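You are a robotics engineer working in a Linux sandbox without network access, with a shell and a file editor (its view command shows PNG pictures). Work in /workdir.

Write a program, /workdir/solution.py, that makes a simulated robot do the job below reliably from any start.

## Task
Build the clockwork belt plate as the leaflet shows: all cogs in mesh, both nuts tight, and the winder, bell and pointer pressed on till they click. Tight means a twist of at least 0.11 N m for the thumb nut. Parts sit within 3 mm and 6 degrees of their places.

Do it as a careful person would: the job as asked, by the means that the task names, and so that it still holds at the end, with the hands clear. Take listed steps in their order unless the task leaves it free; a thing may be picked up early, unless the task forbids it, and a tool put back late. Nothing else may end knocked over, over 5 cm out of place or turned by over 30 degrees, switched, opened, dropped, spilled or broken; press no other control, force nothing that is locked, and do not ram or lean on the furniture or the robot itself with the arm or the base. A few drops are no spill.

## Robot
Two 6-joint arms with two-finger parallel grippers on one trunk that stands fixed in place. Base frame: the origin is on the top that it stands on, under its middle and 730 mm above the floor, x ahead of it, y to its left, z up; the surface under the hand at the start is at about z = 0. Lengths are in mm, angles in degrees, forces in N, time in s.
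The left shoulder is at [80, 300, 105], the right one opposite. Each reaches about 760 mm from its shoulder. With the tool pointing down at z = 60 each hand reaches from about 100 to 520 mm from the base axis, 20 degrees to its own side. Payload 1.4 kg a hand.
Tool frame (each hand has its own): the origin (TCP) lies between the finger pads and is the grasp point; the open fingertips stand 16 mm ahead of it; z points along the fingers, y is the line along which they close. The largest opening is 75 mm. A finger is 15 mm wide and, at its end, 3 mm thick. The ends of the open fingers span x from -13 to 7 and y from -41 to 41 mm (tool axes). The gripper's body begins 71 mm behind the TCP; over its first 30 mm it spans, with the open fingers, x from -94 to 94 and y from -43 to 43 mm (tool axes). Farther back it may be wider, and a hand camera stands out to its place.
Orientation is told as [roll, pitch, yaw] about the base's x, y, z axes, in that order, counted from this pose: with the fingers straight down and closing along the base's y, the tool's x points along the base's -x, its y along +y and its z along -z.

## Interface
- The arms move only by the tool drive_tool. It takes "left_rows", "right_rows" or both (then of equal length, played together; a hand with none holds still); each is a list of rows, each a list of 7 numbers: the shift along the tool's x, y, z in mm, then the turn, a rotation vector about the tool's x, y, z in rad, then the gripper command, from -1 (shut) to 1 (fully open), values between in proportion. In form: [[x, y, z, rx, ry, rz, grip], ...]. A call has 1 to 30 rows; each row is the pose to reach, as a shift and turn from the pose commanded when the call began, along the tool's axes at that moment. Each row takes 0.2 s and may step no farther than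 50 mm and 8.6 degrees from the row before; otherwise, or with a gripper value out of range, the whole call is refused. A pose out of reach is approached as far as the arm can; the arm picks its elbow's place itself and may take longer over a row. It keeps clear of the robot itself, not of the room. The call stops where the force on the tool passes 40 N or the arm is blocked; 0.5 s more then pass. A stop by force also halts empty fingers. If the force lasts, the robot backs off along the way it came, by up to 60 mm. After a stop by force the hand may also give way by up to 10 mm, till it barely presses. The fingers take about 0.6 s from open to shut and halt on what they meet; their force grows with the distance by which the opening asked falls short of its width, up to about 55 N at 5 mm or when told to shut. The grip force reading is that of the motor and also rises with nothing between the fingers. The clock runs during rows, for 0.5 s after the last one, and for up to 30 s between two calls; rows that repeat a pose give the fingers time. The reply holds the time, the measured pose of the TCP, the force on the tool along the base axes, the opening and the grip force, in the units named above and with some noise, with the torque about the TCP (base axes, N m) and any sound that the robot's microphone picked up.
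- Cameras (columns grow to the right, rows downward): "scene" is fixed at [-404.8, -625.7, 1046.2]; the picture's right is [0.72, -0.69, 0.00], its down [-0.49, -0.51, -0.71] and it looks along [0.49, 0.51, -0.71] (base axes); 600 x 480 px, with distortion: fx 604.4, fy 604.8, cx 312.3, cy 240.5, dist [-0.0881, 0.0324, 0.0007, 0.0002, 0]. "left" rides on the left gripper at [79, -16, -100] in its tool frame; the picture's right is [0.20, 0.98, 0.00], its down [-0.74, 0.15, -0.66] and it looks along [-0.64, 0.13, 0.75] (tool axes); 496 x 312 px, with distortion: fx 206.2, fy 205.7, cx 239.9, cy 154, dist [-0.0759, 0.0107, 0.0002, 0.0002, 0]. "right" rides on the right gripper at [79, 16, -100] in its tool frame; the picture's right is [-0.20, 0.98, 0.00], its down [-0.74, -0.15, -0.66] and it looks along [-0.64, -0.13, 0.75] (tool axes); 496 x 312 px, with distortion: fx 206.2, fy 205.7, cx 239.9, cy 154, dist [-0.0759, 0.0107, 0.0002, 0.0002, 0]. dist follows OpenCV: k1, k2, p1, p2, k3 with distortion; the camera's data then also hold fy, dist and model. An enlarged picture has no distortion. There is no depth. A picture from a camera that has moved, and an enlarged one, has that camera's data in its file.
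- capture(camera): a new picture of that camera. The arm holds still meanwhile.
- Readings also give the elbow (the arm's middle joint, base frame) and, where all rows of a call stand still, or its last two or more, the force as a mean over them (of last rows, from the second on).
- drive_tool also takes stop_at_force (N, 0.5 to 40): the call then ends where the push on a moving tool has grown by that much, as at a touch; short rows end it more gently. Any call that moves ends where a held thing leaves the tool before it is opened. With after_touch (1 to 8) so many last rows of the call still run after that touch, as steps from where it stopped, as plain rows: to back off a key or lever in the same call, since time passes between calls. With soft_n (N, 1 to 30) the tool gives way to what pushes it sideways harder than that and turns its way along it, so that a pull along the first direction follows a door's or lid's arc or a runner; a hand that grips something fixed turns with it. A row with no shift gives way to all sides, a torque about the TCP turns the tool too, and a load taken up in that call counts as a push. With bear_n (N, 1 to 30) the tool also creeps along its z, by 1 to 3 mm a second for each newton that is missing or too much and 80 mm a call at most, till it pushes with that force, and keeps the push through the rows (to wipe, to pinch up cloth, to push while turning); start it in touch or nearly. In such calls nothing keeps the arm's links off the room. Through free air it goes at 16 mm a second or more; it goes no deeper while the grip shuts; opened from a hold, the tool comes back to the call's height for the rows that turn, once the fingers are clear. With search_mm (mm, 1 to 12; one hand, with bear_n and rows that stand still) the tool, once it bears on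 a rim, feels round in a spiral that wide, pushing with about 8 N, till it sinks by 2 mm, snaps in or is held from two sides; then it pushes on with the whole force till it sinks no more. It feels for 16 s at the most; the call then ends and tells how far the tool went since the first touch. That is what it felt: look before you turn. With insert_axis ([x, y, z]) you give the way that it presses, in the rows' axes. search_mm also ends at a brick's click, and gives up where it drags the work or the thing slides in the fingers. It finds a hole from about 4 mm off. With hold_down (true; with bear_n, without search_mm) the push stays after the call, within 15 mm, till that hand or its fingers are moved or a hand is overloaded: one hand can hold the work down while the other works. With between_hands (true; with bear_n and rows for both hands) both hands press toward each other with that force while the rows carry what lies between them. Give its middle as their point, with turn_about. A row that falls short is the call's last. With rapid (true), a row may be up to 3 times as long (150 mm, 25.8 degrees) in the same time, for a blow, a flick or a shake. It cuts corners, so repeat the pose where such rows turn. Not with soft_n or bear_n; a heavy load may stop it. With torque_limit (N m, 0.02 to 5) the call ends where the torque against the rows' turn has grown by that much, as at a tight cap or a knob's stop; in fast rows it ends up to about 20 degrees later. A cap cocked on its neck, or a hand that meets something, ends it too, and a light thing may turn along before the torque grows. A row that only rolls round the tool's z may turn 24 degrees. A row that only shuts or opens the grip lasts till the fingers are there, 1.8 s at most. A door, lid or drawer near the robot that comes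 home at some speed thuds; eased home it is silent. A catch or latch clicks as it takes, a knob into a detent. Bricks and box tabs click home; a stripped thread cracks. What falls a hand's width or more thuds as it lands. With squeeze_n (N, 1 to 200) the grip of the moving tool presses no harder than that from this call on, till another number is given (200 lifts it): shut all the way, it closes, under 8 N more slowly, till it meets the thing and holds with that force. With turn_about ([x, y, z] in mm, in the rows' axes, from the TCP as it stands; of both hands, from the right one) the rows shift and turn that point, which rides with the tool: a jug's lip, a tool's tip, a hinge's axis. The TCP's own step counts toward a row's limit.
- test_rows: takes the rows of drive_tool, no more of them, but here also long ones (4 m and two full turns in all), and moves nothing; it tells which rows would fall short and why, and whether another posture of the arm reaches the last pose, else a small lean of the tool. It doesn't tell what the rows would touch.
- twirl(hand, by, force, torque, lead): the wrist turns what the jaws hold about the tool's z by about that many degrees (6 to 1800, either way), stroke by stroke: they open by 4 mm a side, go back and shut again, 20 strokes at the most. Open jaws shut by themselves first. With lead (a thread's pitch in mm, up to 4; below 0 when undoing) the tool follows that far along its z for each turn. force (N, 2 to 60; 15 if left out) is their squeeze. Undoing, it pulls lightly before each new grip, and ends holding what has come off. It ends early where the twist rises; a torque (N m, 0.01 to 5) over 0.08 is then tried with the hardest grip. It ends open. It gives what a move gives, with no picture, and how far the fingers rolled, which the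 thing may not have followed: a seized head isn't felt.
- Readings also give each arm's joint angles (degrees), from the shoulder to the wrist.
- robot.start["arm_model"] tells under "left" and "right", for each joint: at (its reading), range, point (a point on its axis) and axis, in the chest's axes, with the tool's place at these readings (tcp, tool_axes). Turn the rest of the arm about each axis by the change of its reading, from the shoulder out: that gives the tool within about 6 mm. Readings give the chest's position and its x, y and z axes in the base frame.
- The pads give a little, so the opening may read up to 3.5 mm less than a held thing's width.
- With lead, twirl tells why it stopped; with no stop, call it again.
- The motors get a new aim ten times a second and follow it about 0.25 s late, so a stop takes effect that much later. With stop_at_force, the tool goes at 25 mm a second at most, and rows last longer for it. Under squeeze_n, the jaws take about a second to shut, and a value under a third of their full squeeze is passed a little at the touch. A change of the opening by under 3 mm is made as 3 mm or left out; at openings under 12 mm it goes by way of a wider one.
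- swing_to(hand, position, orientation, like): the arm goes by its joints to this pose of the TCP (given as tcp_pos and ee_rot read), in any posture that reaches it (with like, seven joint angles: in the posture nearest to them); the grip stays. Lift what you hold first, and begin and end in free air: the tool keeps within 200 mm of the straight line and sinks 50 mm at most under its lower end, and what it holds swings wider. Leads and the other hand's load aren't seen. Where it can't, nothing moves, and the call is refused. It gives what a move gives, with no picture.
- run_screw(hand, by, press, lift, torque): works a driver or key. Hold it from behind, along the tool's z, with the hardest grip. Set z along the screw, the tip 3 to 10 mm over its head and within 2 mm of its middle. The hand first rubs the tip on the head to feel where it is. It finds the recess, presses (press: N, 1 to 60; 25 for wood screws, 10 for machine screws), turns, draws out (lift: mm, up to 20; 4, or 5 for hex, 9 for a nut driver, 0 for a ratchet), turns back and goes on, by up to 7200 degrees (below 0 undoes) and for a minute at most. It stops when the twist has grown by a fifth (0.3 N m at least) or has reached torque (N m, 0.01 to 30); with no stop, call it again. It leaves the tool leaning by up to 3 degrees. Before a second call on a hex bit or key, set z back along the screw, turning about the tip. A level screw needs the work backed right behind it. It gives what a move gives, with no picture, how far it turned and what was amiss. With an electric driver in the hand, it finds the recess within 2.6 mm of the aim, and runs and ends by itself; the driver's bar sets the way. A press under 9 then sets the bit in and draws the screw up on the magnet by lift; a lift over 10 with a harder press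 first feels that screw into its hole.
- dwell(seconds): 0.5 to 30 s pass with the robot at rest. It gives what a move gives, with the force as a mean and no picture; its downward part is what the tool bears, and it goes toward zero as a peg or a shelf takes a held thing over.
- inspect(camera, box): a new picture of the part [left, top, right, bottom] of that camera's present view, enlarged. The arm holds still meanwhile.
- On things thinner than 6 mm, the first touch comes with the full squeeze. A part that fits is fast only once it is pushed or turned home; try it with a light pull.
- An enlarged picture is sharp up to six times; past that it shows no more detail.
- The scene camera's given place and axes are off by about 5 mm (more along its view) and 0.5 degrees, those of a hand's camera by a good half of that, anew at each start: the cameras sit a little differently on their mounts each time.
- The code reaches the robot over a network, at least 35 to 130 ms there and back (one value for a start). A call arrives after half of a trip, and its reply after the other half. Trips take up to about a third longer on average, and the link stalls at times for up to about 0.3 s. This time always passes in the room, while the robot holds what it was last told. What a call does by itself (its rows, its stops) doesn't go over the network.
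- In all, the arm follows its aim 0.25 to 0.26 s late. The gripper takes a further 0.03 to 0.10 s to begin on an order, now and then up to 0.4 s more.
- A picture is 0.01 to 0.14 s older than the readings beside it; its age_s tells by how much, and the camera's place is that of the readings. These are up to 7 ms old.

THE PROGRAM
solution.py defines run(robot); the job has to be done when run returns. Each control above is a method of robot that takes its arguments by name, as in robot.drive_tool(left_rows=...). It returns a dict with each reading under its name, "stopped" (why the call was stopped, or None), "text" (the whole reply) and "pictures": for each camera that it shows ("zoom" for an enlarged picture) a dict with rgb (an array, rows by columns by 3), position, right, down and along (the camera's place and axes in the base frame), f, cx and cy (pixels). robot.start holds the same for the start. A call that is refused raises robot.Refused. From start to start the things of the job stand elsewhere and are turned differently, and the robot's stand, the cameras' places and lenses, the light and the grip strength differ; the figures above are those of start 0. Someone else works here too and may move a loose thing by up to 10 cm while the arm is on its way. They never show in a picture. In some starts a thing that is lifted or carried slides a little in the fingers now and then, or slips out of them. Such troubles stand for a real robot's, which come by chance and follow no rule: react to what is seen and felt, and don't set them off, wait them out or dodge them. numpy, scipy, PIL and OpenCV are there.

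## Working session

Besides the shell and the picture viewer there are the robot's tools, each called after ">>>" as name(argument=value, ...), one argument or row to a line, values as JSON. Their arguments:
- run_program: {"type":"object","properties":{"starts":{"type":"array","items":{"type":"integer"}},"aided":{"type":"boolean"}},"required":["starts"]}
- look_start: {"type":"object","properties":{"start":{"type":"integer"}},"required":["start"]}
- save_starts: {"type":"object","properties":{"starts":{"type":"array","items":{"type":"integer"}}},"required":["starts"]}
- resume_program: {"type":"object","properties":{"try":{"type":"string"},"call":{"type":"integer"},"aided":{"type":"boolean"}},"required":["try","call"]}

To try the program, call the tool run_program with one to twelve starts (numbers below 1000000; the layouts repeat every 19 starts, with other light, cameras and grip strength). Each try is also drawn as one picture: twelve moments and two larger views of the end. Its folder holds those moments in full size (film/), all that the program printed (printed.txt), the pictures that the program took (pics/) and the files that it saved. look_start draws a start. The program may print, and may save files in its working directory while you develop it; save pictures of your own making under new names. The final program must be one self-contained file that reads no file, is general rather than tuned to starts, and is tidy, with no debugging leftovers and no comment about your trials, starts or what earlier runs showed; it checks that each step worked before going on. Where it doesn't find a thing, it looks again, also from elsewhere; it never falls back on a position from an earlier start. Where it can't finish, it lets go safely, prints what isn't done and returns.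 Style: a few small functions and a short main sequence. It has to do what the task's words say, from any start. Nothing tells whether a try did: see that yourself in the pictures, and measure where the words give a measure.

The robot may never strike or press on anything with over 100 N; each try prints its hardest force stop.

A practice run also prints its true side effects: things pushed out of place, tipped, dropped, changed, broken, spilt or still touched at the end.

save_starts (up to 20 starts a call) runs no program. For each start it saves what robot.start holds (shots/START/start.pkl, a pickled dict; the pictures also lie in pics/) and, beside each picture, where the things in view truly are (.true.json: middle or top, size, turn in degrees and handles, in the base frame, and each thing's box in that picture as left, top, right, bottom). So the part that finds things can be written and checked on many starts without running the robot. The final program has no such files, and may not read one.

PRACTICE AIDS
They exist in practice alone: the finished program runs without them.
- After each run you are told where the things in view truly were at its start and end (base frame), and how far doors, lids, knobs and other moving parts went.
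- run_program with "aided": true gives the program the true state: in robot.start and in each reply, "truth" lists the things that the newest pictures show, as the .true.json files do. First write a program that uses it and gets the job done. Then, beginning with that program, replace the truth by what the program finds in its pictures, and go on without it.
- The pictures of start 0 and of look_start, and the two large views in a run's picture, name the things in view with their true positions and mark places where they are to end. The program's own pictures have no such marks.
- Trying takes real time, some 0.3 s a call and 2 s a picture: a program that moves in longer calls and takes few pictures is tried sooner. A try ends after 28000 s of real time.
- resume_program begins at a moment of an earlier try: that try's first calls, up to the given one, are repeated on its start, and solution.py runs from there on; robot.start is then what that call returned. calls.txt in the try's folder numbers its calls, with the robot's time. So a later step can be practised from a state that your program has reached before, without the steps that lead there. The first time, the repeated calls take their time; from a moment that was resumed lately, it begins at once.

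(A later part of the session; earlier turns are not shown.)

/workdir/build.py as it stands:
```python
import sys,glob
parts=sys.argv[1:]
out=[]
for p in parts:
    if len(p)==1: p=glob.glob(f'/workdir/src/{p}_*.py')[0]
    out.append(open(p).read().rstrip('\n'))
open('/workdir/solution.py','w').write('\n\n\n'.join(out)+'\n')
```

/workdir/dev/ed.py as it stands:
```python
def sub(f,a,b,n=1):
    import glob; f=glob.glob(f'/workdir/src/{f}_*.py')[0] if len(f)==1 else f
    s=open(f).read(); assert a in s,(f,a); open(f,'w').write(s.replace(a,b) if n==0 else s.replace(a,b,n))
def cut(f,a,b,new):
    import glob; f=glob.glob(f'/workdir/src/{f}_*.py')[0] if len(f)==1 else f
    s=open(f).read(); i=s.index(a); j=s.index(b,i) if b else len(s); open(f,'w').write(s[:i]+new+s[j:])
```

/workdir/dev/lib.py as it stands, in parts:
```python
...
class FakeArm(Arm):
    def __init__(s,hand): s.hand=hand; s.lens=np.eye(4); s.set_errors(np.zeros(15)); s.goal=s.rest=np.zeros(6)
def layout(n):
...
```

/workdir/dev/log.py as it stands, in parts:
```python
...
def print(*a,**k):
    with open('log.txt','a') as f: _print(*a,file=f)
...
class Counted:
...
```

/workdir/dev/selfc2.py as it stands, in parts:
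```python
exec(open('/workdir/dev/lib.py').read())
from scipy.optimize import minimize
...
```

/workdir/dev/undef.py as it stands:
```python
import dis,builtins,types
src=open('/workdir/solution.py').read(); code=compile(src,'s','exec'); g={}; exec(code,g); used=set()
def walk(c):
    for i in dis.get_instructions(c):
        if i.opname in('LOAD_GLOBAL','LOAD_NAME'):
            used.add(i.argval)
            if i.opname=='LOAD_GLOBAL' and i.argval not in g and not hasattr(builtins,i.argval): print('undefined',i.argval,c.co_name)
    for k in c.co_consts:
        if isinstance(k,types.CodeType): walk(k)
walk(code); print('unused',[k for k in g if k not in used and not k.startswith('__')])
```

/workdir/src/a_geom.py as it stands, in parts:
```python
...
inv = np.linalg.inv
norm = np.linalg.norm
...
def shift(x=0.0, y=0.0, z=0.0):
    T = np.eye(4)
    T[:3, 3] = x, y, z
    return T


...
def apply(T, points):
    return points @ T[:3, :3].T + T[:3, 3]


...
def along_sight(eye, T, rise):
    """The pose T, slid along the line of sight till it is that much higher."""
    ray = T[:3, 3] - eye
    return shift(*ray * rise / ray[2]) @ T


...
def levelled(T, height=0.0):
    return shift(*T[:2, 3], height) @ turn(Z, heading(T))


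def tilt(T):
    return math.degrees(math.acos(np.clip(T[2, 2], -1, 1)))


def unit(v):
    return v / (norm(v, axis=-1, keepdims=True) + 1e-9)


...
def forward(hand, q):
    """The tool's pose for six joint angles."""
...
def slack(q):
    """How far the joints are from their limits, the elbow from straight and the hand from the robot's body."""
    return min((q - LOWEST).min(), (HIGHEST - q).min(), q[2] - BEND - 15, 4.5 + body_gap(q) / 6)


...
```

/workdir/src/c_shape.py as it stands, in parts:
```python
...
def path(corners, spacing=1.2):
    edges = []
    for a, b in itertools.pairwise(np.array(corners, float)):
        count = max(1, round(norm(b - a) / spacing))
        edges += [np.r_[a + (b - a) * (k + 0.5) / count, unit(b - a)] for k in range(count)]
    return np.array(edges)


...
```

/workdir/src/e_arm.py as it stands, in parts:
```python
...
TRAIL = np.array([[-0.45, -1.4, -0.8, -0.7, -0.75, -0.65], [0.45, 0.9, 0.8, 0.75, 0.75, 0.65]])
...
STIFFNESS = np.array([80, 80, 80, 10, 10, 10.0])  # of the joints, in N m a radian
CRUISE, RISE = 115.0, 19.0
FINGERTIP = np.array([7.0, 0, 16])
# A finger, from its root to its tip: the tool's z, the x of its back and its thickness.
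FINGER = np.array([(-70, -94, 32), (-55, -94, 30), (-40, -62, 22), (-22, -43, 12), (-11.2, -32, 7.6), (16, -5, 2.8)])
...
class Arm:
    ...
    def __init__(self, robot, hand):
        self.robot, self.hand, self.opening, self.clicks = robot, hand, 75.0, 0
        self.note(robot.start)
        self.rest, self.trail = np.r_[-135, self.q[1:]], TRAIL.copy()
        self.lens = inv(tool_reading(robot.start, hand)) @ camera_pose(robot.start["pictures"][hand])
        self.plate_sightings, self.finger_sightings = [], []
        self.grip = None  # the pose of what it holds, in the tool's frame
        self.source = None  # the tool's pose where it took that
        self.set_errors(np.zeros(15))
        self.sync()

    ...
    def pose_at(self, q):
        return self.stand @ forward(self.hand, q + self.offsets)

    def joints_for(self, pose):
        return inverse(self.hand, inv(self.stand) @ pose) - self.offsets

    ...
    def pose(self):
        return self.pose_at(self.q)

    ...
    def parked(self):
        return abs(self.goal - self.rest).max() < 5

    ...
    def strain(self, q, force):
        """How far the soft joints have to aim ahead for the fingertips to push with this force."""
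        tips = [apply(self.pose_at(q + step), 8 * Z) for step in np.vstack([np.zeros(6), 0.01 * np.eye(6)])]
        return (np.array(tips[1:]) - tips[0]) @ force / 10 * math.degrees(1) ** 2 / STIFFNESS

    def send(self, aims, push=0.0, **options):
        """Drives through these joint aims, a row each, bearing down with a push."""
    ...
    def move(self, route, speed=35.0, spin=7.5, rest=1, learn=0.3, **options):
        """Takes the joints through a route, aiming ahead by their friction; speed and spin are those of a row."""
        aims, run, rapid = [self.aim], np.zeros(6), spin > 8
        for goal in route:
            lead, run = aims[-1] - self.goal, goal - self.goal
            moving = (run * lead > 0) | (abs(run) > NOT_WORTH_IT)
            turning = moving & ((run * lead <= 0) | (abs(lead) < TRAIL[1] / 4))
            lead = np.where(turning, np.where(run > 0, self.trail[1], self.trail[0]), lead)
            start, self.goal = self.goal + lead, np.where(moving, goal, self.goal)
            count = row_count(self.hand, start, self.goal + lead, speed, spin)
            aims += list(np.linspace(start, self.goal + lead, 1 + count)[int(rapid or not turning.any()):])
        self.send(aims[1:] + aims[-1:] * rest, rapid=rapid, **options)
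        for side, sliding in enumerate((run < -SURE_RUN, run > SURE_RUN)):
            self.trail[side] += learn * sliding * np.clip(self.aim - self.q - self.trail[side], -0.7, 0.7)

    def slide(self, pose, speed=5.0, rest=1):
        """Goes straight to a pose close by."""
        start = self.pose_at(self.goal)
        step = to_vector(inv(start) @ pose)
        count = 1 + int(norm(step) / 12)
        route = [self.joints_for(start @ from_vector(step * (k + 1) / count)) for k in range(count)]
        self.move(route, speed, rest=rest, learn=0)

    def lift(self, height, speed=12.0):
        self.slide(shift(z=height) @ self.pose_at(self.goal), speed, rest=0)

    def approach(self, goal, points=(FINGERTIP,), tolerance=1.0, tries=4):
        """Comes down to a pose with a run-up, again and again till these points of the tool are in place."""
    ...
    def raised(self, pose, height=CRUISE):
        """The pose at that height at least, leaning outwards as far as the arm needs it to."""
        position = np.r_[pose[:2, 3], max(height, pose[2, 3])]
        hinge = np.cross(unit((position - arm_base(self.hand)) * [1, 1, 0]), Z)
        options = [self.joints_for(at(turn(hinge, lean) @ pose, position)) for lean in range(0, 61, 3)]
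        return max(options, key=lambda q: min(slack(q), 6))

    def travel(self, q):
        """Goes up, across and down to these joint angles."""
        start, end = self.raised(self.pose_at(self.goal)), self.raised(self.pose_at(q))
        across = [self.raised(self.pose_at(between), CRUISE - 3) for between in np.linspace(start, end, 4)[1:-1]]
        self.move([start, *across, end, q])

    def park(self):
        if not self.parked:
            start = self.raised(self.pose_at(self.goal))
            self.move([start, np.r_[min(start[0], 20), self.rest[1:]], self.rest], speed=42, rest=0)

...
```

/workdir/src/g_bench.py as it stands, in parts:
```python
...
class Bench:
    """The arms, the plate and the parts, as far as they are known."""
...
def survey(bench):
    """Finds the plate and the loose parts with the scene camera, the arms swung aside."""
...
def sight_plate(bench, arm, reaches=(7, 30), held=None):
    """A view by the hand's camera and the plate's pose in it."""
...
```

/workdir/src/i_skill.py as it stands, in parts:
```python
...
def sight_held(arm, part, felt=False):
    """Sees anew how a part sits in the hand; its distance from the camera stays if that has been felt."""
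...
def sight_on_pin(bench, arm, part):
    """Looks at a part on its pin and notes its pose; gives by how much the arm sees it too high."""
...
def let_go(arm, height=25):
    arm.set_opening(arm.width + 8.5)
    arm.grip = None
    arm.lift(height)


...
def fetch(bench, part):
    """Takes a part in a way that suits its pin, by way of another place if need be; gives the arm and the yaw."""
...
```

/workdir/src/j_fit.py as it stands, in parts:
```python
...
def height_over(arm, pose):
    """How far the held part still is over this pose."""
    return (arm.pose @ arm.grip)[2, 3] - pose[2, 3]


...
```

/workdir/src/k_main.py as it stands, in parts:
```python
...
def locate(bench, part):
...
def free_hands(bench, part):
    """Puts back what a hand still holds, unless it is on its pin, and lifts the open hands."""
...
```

View /workdir/view/a.png

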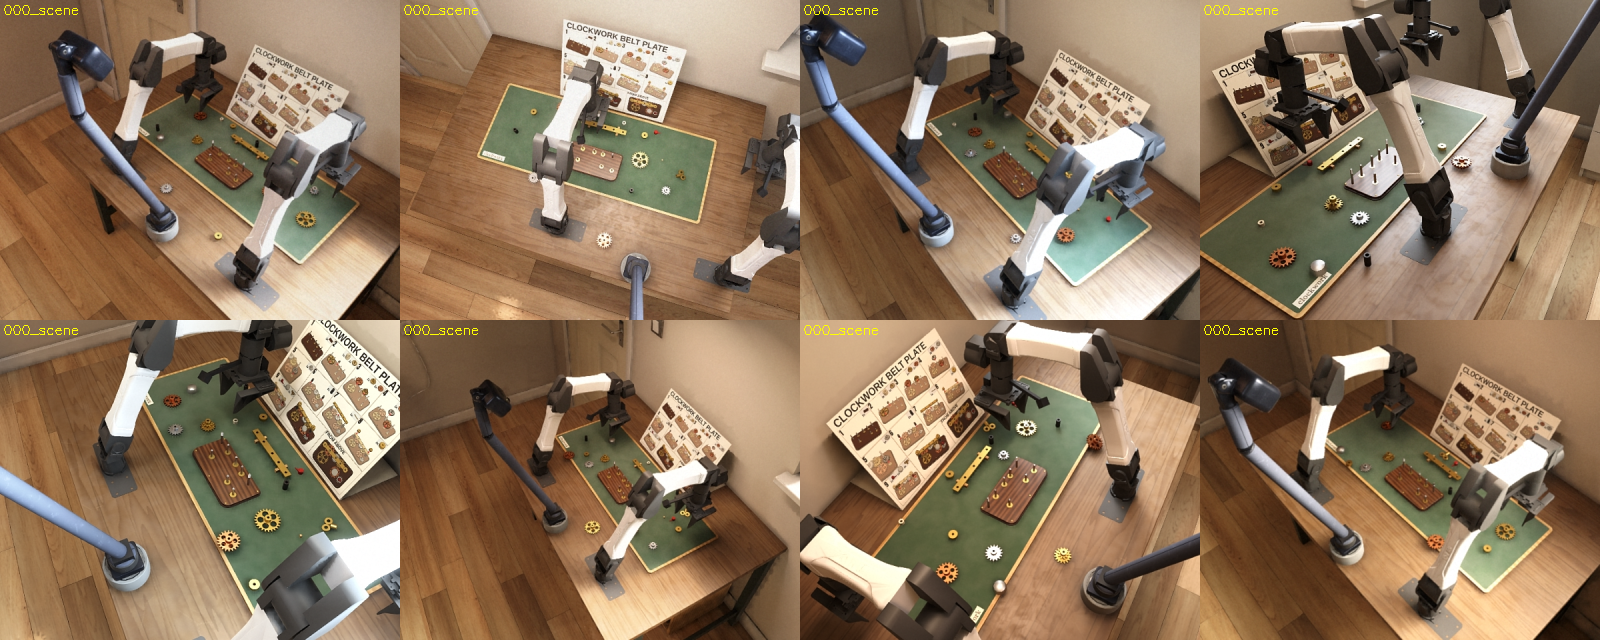

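```bash
cd /workdir
cat > /tmp/e.py <<'EOF'
import sys; sys.path.insert(0,'/workdir/dev')
from ed import *
sub('e','''CRUISE, RISE = 115.0, 19.0
''','''CRUISE, RISE = 115.0, 19.0
ASIDE, REST = np.array([-145, 25, 77, 78, 90, 0.0]), np.array([-145, 50, 52, 68, 90, 0.0])  # out of the scene's view
''')
sub('e','''        self.rest, self.trail = np.r_[-135, self.q[1:]], TRAIL.copy()
''','''        self.trails = np.array([TRAIL, TRAIL + [0, 0, 0, 0.9, 0, 0]])  # with the hand open and shut
''')
sub('e','abs(self.goal - self.rest).max() < 5','abs(self.goal - REST).max() < 5')
sub('e','''        aims, run, rapid = [self.aim], np.zeros(6), spin > 8
''','''        aims, run, rapid, trail = [self.aim], np.zeros(6), spin > 8, self.trails[int(self.opening == 0)]
''')
sub('e','self.trail[','trail[',0)
sub('e','[start, np.r_[min(start[0], 20), self.rest[1:]], self.rest]','[start, np.r_[min(start[0], 20), ASIDE[1:]], ASIDE, REST]')
sub('e','''        start, end = self.raised(self.pose_at(self.goal)), self.raised(self.pose_at(q))
''','''        start, end = ASIDE if self.parked else self.raised(self.pose_at(self.goal)), self.raised(self.pose_at(q))
''')
sub('dev/lib.py','s.goal=s.rest=np.zeros(6)','s.goal=REST')
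EOF
python3 /tmp/e.py; cd dev; python3 -c "
from lib import *
print(forward('right',REST)[:3,3],forward('right',ASIDE)[:3,3],slack(REST),slack(ASIDE))"; cd ..
cat > dev/x5.py <<'EOF'
def on_axis(view, pose, home, part):
    middle = apply(pose, part.height / 2 * Z)
    sight = unit(middle - view.eye)
    A = np.column_stack([Z, -sight]); b = middle - apply(home, part.height / 2 * Z)
    (h, t), *_ = np.linalg.lstsq(A, b)
    return np.r_[part.drop - h, t, norm(A @ [h, t] - b), tilt(inv(home) @ pose)]
def trial(bench, arm, part, yaw, offset):
    arm.approach(shift(z=part.drop + 7) @ bench.plate @ part.home(yaw) @ inv(arm.grip), tries=1)
    sight_held(arm, part)
    view, plate = sight_plate(bench, arm, held=part)
    bench.plate = levelled(plate)
    home = plate @ part.home(yaw)
    sight = unit((home - view.pose)[:3, 3] * [1, 1, 0]); B = np.array([sight, np.cross(Z, sight)])
    aim = shift(*offset @ B) @ home
    goal = shift(z=part.drop) @ aim @ inv(arm.grip)
    holes = [apply(arm.grip, y * Y) for y in ((-76, 76) if part.kind == "bar" else (0,))]
    arm.approach(shift(z=3.5) @ goal, holes, 0.8, 3)
    gap = B @ (arm.pose @ arm.grip - home)[:3, 3]; tl = tilt(inv(home) @ arm.pose @ arm.grip)
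    D = lambda: part.drop - height_over(arm, home)
    arm.slide(shift(z=-3) @ goal, speed=3); d = [D()]
    arm.send([arm.aim] * 4, push=[2, 4, 5, 5]); d.append(D()); push = 5
    if d[-1] < 4:
        ring = [arm.aim + arm.strain(arm.aim, 1.5 * np.array([math.cos(a), math.sin(a), 0])) for a in np.radians(np.arange(0, 540, 45))]
        arm.send(ring + [arm.aim] * 2, push=5); d.append(D())
    try:
        sight_held(arm, part); view, plate2 = sight_plate(bench, arm, held=part)
        h2 = plate2 @ part.home(yaw); P = arm.pose @ arm.grip
        vis = on_axis(view, P, h2, part)
        top = along_sight(view.eye, P, h2[2, 3] + part.drop - 0.5 - P[2, 3])
        vis = vis, 'raw', np.r_[B @ (P - h2)[:3, 3], h2[2, 3] + part.drop - P[2, 3]], 'top', B @ (top - h2)[:3, 3], 'plate', np.r_[B @ (h2 - home)[:3, 3], (h2 - home)[2, 3]]
    except Trouble as e: vis = e,
    print('TRIAL', part.name, offset, 'gap', gap, 'tilt %.1f' % tl, 'depth', np.array(d), 'vis', *vis)
    arm.send([arm.aim])
    return d[-1], home
def run(robot):
    import traceback
    bench = Bench(Counted(robot)); survey(bench)
    plan = PLAN[LAYOUT(robot)]
    for i, offs in plan:
        part = bench.parts[i]
        try:
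            locate(bench, part)
            arm, yaw = fetch(bench, part)
            arm.travel(arm.joints_for(shift(z=part.drop + 12) @ bench.plate @ part.home(yaw) @ inv(arm.grip)))
            for k, o in enumerate(offs):
                d, home = trial(bench, arm, part, yaw, o)
                if arm.clicks: break
                if k < len(offs) - 1: arm.lift(15)
            part.yaw = yaw; arm.clicks = 0
            let_go(arm, part.drop + 10)
            try: sight_on_pin(bench, arm, part); part.fitted = part.kind != 'bar'
            except Trouble as e: print(e)
        except Exception:
            print('FAILED', part.name, traceback.format_exc()[-600:]); free_hands(bench, part)
OF = [(0, 0), (1.5, 0), (-1.5, 0), (0, 1.5), (0, -1.5), (0, 0)]
def LAYOUT(robot):
    return int(abs(robot.start['pictures']['scene']['position'][0]) * 10) % 4
PLAN = [[(7, OF), (14, OF)], [(12, OF), (0, OF)], [(2, OF), (12, OF)], [(9, OF), (14, OF)]]
EOF
python3 build.py src/*.py dev/log.py dev/x5.py && python3 dev/undef.py
```

```text
[-327.26 -571.16   38.15] [-218.26 -494.84  111.71] 3.0 3.0
unused ['install', 'save_state', 'load_state', 'truth', 'run']
```

>>> run_program(
  starts=[0,1,6,18,4,9,15,16],
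)

```text
start 0: the program ran to its end; ended at 333 s after 252 calls; force stops 0; side effects: none; picture: runs/028_start0/film.png
truly, at the start (base frame, mm): belt plate middle [317.0, 50.0, 36.0], turned -90.0 degrees; large gold cog middle [346.0, -292.0, 18.0], turned 28.0 degrees; copper double cog middle [344.0, -144.0, 22.0], turned -35.0 degrees; middle silver cog middle [112.0, 117.0, 8.0], turned 74.0 degrees; gold double cog middle [345.0, 215.0, 22.0], turned 92.0 degrees; single copper cog middle [453.0, 315.0, 18.0], turned -167.0 degrees; small silver cog middle [462.0, -240.0, 18.0], turned -97.0 degrees; cream collar middle [498.0, 238.0, 14.0], turned -21.0 degrees; bridge bar middle [455.0, 50.0, 22.0], turned -90.0 degrees; black pillar middle [275.0, 367.0, 23.0], turned -168.0 degrees; black pillar middle [486.0, 40.0, 23.0], turned -126.0 degrees; thumb nut middle [498.0, 175.0, 16.0], turned 14.0 degrees; thumb nut middle [103.0, -144.0, 7.0], turned -120.0 degrees; silver bell middle [252.0, 321.0, 18.0], turned 29.0 degrees; red pointer middle [485.0, -161.0, 16.0], turned 117.0 degrees; green project board middle [370.0, 50.0, 10.0], turned -90.0 degrees
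truly, at the end (base frame, mm): belt plate middle [316.0, 50.0, 36.0], turned -90.0 degrees; large gold cog middle [346.0, -292.0, 18.0], turned 28.0 degrees; copper double cog middle [344.0, -144.0, 22.0], turned -35.0 degrees; middle silver cog middle [112.0, 117.0, 8.0], turned 74.0 degrees; gold double cog middle [345.0, 215.0, 22.0], turned 92.0 degrees; single copper cog middle [453.0, 315.0, 18.0], turned -167.0 degrees; small silver cog middle [462.0, -240.0, 18.0], turned -97.0 degrees; cream collar middle [498.0, 238.0, 14.0], turned -21.0 degrees; bridge bar middle [455.0, 50.0, 22.0], turned -90.0 degrees; black pillar middle [348.0, 136.0, 33.0], turned 156.0 degrees; black pillar middle [486.0, 40.0, 23.0], turned -126.0 degrees; thumb nut middle [498.0, 175.0, 16.0], turned 14.0 degrees; thumb nut middle [103.0, -144.0, 7.0], turned -120.0 degrees; butterfly winder middle [227.0, -215.0, 14.0], turned -142.0 degrees; silver bell middle [252.0, 321.0, 18.0], turned 29.0 degrees; red pointer middle [300.0, -35.0, 46.0], turned -90.0 degrees

start 1: the program ran to its end; ended at 314 s after 245 calls; force stops 0; side effects: none; picture: runs/028_start1/film.png
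truly, at the start (base frame, mm): belt plate middle [317.0, 50.0, 36.0], turned -90.0 degrees; large gold cog middle [368.0, -271.0, 18.0], turned 162.0 degrees; copper double cog middle [401.0, -140.0, 22.0], turned 106.0 degrees; middle silver cog middle [206.0, 233.0, 17.0], turned 135.0 degrees; gold double cog middle [282.0, 268.0, 22.0], turned -75.0 degrees; single copper cog middle [373.0, 346.0, 18.0], turned -130.0 degrees; small silver cog middle [184.0, -156.0, 9.0], turned -37.0 degrees; cream collar middle [253.0, 364.0, 14.0], turned -15.0 degrees; bridge bar middle [455.0, 50.0, 22.0], turned -90.0 degrees; black pillar middle [467.0, 318.0, 23.0], turned 142.0 degrees; black pillar middle [493.0, -198.0, 23.0], turned -63.0 degrees; thumb nut middle [507.0, 250.0, 16.0], turned 25.0 degrees; thumb nut middle [285.0, -269.0, 16.0], turned 91.0 degrees; butterfly winder middle [481.0, -152.0, 14.0], turned 108.0 degrees; silver bell middle [504.0, 146.0, 18.0], turned -32.0 degrees; red pointer middle [411.0, -40.0, 16.0], turned 134.0 degrees
truly, at the end (base frame, mm): belt plate middle [314.0, 47.0, 36.0], turned -91.0 degrees; large gold cog middle [368.0, -271.0, 18.0], turned 162.0 degrees; copper double cog middle [401.0, -140.0, 22.0], turned 107.0 degrees; middle silver cog middle [206.0, 233.0, 17.0], turned 135.0 degrees; gold double cog middle [282.0, 268.0, 22.0], turned -75.0 degrees; single copper cog middle [373.0, 346.0, 18.0], turned -130.0 degrees; small silver cog middle [184.0, -156.0, 9.0], turned -37.0 degrees; cream collar middle [253.0, 364.0, 14.0], turned -15.0 degrees; bridge bar middle [455.0, 50.0, 22.0], turned -90.0 degrees; black pillar middle [348.0, 132.0, 33.0], turned 108.0 degrees; black pillar middle [493.0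, -198.0, 23.0], turned -63.0 degrees; thumb nut middle [507.0, 250.0, 16.0], turned 25.0 degrees; butterfly winder middle [481.0, -152.0, 14.0], turned 108.0 degrees; silver bell middle [504.0, 146.0, 18.0], turned -32.0 degrees; red pointer middle [297.0, -38.0, 46.0], turned -91.0 degrees; green project board middle [370.0, 50.0, 10.0], turned -90.0 degrees

start 6: the program ran to its end; ended at 349 s after 248 calls; force stops 0; side effects: none; picture: runs/028_start6/film.png
truly, at the start (base frame, mm): belt plate middle [317.0, -50.0, 36.0], turned -90.0 degrees; large gold cog middle [340.0, -396.0, 18.0], turned 168.0 degrees; copper double cog middle [309.0, -205.0, 22.0], turned -108.0 degrees; middle silver cog middle [106.0, 74.0, 8.0], turned -34.0 degrees; gold double cog middle [345.0, 115.0, 22.0], turned 92.0 degrees; single copper cog middle [276.0, 287.0, 18.0], turned -3.0 degrees; small silver cog middle [253.0, -361.0, 18.0], turned -132.0 degrees; cream collar middle [449.0, 95.0, 14.0], turned -11.0 degrees; bridge bar middle [455.0, -50.0, 22.0], turned -90.0 degrees; black pillar middle [429.0, 172.0, 23.0], turned -15.0 degrees; black pillar middle [374.0, -187.0, 23.0], turned -122.0 degrees; thumb nut middle [447.0, -298.0, 16.0], turned -170.0 degrees; butterfly winder middle [457.0, -209.0, 14.0], turned -156.0 degrees; silver bell middle [509.0, -42.0, 18.0], turned 8.0 degrees; red pointer middle [454.0, -250.0, 16.0], turned 127.0 degrees; green project board middle [370.0, -50.0, 10.0], turned -90.0 degrees
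truly, at the end (base frame, mm): belt plate middle [311.0, -53.0, 36.0], turned -87.0 degrees; large gold cog middle [340.0, -396.0, 18.0], turned 168.0 degrees; copper double cog middle [309.0, -205.0, 22.0], turned -108.0 degrees; middle silver cog middle [106.0, 74.0, 8.0], turned -34.0 degrees; gold double cog middle [345.0, 115.0, 22.0], turned 92.0 degrees; single copper cog middle [276.0, 287.0, 18.0], turned -3.0 degrees; small silver cog middle [253.0, -361.0, 18.0], turned -132.0 degrees; cream collar middle [344.0, -48.0, 25.0], turned -10.0 degrees; bridge bar middle [455.0, -50.0, 22.0], turned -90.0 degrees; black pillar middle [429.0, 172.0, 23.0], turned -15.0 degrees; black pillar middle [374.0, -187.0, 23.0], turned -122.0 degrees; thumb nut middle [233.0, 217.0, 16.0], turned 48.0 degrees; thumb nut middle [447.0, -298.0, 16.0], turned -170.0 degrees; butterfly winder middle [295.0, -1.0, 56.0], turned 78.0 degrees; silver bell middle [509.0, -42.0, 18.0], turned 8.0 degrees; green project board middle [370.0, -50.0, 10.0], turned -90.0 degrees

start 18: the program ran to its end; ended at 345 s after 250 calls; force stops 0; side effects: none; picture: runs/028_start18/film.png
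truly, at the start (base frame, mm): belt plate middle [317.0, 100.0, 36.0], turned -90.0 degrees; large gold cog middle [311.0, -251.0, 18.0], turned -59.0 degrees; copper double cog middle [230.0, -102.0, 22.0], turned -180.0 degrees; middle silver cog middle [227.0, 276.0, 17.0], turned -7.0 degrees; gold double cog middle [345.0, 265.0, 22.0], turned 92.0 degrees; single copper cog middle [458.0, 247.0, 18.0], turned 95.0 degrees; small silver cog middle [412.0, -206.0, 18.0], turned 175.0 degrees; cream collar middle [503.0, -39.0, 14.0], turned -53.0 degrees; bridge bar middle [455.0, 100.0, 22.0], turned -90.0 degrees; black pillar middle [504.0, 367.0, 23.0], turned 64.0 degrees; black pillar middle [493.0, 298.0, 23.0], turned -128.0 degrees; thumb nut middle [228.0, 332.0, 16.0], turned -27.0 degrees; thumb nut middle [458.0, -155.0, 16.0], turned 47.0 degrees; butterfly winder middle [388.0, -84.0, 14.0], turned -150.0 degrees; silver bell middle [446.0, 325.0, 18.0], turned 117.0 degrees; red pointer middle [227.0, -161.0, 16.0], turned -135.0 degrees
truly, at the end (base frame, mm): belt plate middle [313.0, 101.0, 36.0], turned -88.0 degrees; large gold cog middle [311.0, -251.0, 18.0], turned -59.0 degrees; copper double cog middle [230.0, -102.0, 22.0], turned -180.0 degrees; middle silver cog middle [227.0, 276.0, 17.0], turned -7.0 degrees; gold double cog middle [345.0, 265.0, 22.0], turned 92.0 degrees; single copper cog middle [458.0, 247.0, 18.0], turned 95.0 degrees; small silver cog middle [412.0, -206.0, 18.0], turned 175.0 degrees; cream collar middle [413.0, 132.0, 14.0], turned -83.0 degrees; bridge bar middle [455.0, 100.0, 22.0], turned -90.0 degrees; black pillar middle [504.0, 367.0, 23.0], turned 64.0 degrees; black pillar middle [493.0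, 298.0, 23.0], turned -128.0 degrees; thumb nut middle [458.0, -155.0, 16.0], turned 47.0 degrees; butterfly winder middle [298.0, 154.0, 56.0], turned 122.0 degrees; silver bell middle [446.0, 325.0, 18.0], turned 117.0 degrees; red pointer middle [227.0, -161.0, 16.0], turned -135.0 degrees; green project board middle [370.0, 100.0, 10.0], turned -90.0 degrees

start 4: the program ran to its end; ended at 217 s after 136 calls; force stops 0; side effects: none; picture: runs/028_start4/film.png
truly, at the start (base frame, mm): belt plate middle [317.0, 50.0, 36.0], turned -90.0 degrees; large gold cog middle [345.0, -125.0, 18.0], turned 36.0 degrees; copper double cog middle [293.0, -245.0, 22.0], turned 51.0 degrees; middle silver cog middle [265.0, 220.0, 17.0], turned 22.0 degrees; gold double cog middle [345.0, 215.0, 22.0], turned 92.0 degrees; single copper cog middle [342.0, 307.0, 18.0], turned -10.0 degrees; small silver cog middle [176.0, -158.0, 9.0], turned -165.0 degrees; cream collar middle [300.0, 387.0, 14.0], turned -118.0 degrees; bridge bar middle [455.0, 50.0, 22.0], turned -90.0 degrees; black pillar middle [387.0, 372.0, 23.0], turned -63.0 degrees; black pillar middle [484.0, -210.0, 23.0], turned -76.0 degrees; thumb nut middle [494.0, 168.0, 16.0], turned 72.0 degrees; thumb nut middle [513.0, -71.0, 16.0], turned 89.0 degrees; butterfly winder middle [466.0, -70.0, 14.0], turned -15.0 degrees; silver bell middle [502.0, 315.0, 18.0], turned -104.0 degrees; red pointer middle [447.0, -275.0, 16.0], turned 31.0 degrees
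truly, at the end (base frame, mm): belt plate middle [312.0, 45.0, 36.0], turned -88.0 degrees; large gold cog middle [345.0, -125.0, 18.0], turned 36.0 degrees; copper double cog middle [291.0, -244.0, 22.0], turned 53.0 degrees; middle silver cog middle [265.0, 220.0, 17.0], turned 22.0 degrees; gold double cog middle [345.0, 215.0, 22.0], turned 92.0 degrees; single copper cog middle [342.0, 307.0, 18.0], turned -10.0 degrees; small silver cog middle [176.0, -158.0, 9.0], turned -165.0 degrees; cream collar middle [300.0, 387.0, 14.0], turned -118.0 degrees; bridge bar middle [455.0, 50.0, 22.0], turned -90.0 degrees; black pillar middle [387.0, 372.0, 23.0], turned -63.0 degrees; black pillar middle [484.0, -210.0, 23.0], turned -76.0 degrees; thumb nut middle [494.0, 168.0, 16.0], turned 72.0 degrees; thumb nut middle [513.0, -71.0, 16.0], turned 89.0 degrees; butterfly winder middle [297.0, 98.0, 56.0], turned 92.0 degrees; silver bell middle [502.0, 315.0, 18.0], turned -104.0 degrees; red pointer middle [447.0, -275.0, 16.0], turned 31.0 degrees

start 9: the program ran to its end; ended at 123 s after 74 calls; force stops 0; side effects: none; picture: runs/028_start9/film.png
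truly, at the start (base frame, mm): belt plate middle [317.0, 150.0, 36.0], turned -90.0 degrees; large gold cog middle [345.0, -25.0, 18.0], turned 36.0 degrees; copper double cog middle [233.0, -39.0, 22.0], turned 47.0 degrees; middle silver cog middle [256.0, 341.0, 17.0], turned -35.0 degrees; gold double cog middle [345.0, 315.0, 22.0], turned 92.0 degrees; single copper cog middle [292.0, 454.0, 18.0], turned 45.0 degrees; small silver cog middle [375.0, -157.0, 18.0], turned 167.0 degrees; cream collar middle [424.0, 297.0, 14.0], turned -90.0 degrees; bridge bar middle [455.0, 150.0, 22.0], turned -90.0 degrees; black pillar middle [512.0, 399.0, 23.0], turned 172.0 degrees; black pillar middle [434.0, 40.0, 23.0], turned 2.0 degrees; thumb nut middle [502.0, 274.0, 16.0], turned 45.0 degrees; thumb nut middle [237.0, -155.0, 16.0], turned -1.0 degrees; butterfly winder middle [474.0, -101.0, 14.0], turned -143.0 degrees; silver bell middle [365.0, 474.0, 18.0], turned 1.0 degrees; red pointer middle [495.0, 72.0, 16.0], turned 103.0 degrees
truly, at the end (base frame, mm): belt plate middle [317.0, 150.0, 36.0], turned -90.0 degrees; large gold cog middle [345.0, -25.0, 18.0], turned 36.0 degrees; copper double cog middle [258.0, -70.0, 22.0], turned 61.0 degrees; middle silver cog middle [256.0, 341.0, 17.0], turned -35.0 degrees; gold double cog middle [345.0, 315.0, 22.0], turned 92.0 degrees; single copper cog middle [292.0, 454.0, 18.0], turned 45.0 degrees; small silver cog middle [375.0, -157.0, 18.0], turned 167.0 degrees; cream collar middle [424.0, 297.0, 14.0], turned -90.0 degrees; bridge bar middle [455.0, 150.0, 22.0], turned -90.0 degrees; black pillar middle [512.0, 399.0, 23.0], turned 172.0 degrees; black pillar middle [434.0, 40.0, 23.0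], turned 2.0 degrees; thumb nut middle [502.0, 274.0, 16.0], turned 45.0 degrees; thumb nut middle [237.0, -155.0, 16.0], turned -1.0 degrees; butterfly winder middle [300.0, -107.0, 14.0], turned -151.0 degrees; silver bell middle [365.0, 474.0, 18.0], turned 1.0 degrees; red pointer middle [495.0, 72.0, 16.0], turned 103.0 degrees

start 15: the program ran to its end; ended at 312 s after 230 calls; force stops 0; side effects: none; picture: runs/028_start15/film.png
truly, at the start (base frame, mm): belt plate middle [317.0, -50.0, 36.0], turned -90.0 degrees; large gold cog middle [234.0, -367.0, 18.0], turned 128.0 degrees; copper double cog middle [396.0, -216.0, 22.0], turned 78.0 degrees; middle silver cog middle [118.0, 55.0, 8.0], turned -17.0 degrees; gold double cog middle [345.0, 115.0, 22.0], turned 92.0 degrees; single copper cog middle [242.0, 210.0, 18.0], turned 67.0 degrees; small silver cog middle [410.0, -365.0, 18.0], turned 20.0 degrees; cream collar middle [422.0, 12.0, 14.0], turned 165.0 degrees; bridge bar middle [455.0, -50.0, 22.0], turned -90.0 degrees; black pillar middle [480.0, -241.0, 23.0], turned -171.0 degrees; black pillar middle [508.0, -201.0, 23.0], turned 151.0 degrees; thumb nut middle [240.0, 275.0, 16.0], turned -135.0 degrees; thumb nut middle [313.0, -387.0, 16.0], turned -111.0 degrees; butterfly winder middle [468.0, -317.0, 14.0], turned 152.0 degrees; silver bell middle [441.0, 167.0, 18.0], turned 153.0 degrees; red pointer middle [319.0, -258.0, 16.0], turned -16.0 degrees
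truly, at the end (base frame, mm): belt plate middle [315.0, -51.0, 36.0], turned -91.0 degrees; large gold cog middle [234.0, -367.0, 18.0], turned 128.0 degrees; copper double cog middle [396.0, -216.0, 22.0], turned 78.0 degrees; middle silver cog middle [118.0, 55.0, 8.0], turned -17.0 degrees; gold double cog middle [345.0, 115.0, 22.0], turned 92.0 degrees; single copper cog middle [242.0, 210.0, 18.0], turned 67.0 degrees; small silver cog middle [410.0, -365.0, 18.0], turned 20.0 degrees; cream collar middle [422.0, 12.0, 14.0], turned 165.0 degrees; bridge bar middle [348.0, -41.0, 23.0], turned -91.0 degrees; black pillar middle [480.0, -241.0, 23.0], turned -171.0 degrees; black pillar middle [508.0, -201.0, 23.0], turned 151.0 degrees; thumb nut middle [240.0, 275.0, 16.0], turned -135.0 degrees; thumb nut middle [313.0, -387.0, 16.0], turned -111.0 degrees; butterfly winder middle [468.0, -316.0, 14.0], turned 152.0 degrees; silver bell middle [441.0, 167.0, 18.0], turned 153.0 degrees; red pointer middle [298.0, -135.0, 46.0], turned -90.0 degrees

start 16: the program ran to its end; ended at 267 s after 189 calls; force stops 0; side effects: none; picture: runs/028_start16/film.png
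truly, at the start (base frame, mm): belt plate middle [317.0, 50.0, 36.0], turned -90.0 degrees; large gold cog middle [482.0, -213.0, 18.0], turned 15.0 degrees; copper double cog middle [218.0, -140.0, 22.0], turned 33.0 degrees; middle silver cog middle [265.0, 220.0, 17.0], turned 22.0 degrees; gold double cog middle [345.0, 215.0, 22.0], turned 92.0 degrees; single copper cog middle [238.0, 307.0, 18.0], turned 28.0 degrees; small silver cog middle [260.0, -221.0, 18.0], turned 79.0 degrees; cream collar middle [496.0, -20.0, 14.0], turned 176.0 degrees; bridge bar middle [455.0, 50.0, 22.0], turned -90.0 degrees; black pillar middle [507.0, 158.0, 23.0], turned -10.0 degrees; black pillar middle [499.0, 211.0, 23.0], turned 46.0 degrees; thumb nut middle [315.0, 314.0, 16.0], turned 72.0 degrees; thumb nut middle [299.0, -125.0, 16.0], turned 71.0 degrees; butterfly winder middle [276.0, -299.0, 14.0], turned -95.0 degrees; silver bell middle [383.0, 372.0, 18.0], turned -69.0 degrees; red pointer middle [410.0, -220.0, 16.0], turned 93.0 degrees
truly, at the end (base frame, mm): belt plate middle [316.0, 51.0, 36.0], turned -90.0 degrees; large gold cog middle [482.0, -213.0, 18.0], turned 15.0 degrees; copper double cog middle [218.0, -140.0, 22.0], turned 33.0 degrees; middle silver cog middle [265.0, 220.0, 17.0], turned 22.0 degrees; gold double cog middle [345.0, 215.0, 22.0], turned 92.0 degrees; single copper cog middle [238.0, 307.0, 18.0], turned 27.0 degrees; small silver cog middle [260.0, -221.0, 18.0], turned 79.0 degrees; cream collar middle [496.0, -20.0, 14.0], turned 176.0 degrees; bridge bar middle [350.0, 57.0, 66.0], turned -90.0 degrees; black pillar middle [507.0, 158.0, 23.0], turned -10.0 degrees; black pillar middle [499.0, 211.0, 23.0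], turned 46.0 degrees; thumb nut middle [315.0, 314.0, 16.0], turned 72.0 degrees; thumb nut middle [299.0, -125.0, 16.0], turned 70.0 degrees; butterfly winder middle [276.0, -299.0, 14.0], turned -95.0 degrees; silver bell middle [383.0, 372.0, 18.0], turned -69.0 degrees; red pointer middle [404.0, -220.0, 16.0], turned 99.0 degrees
```

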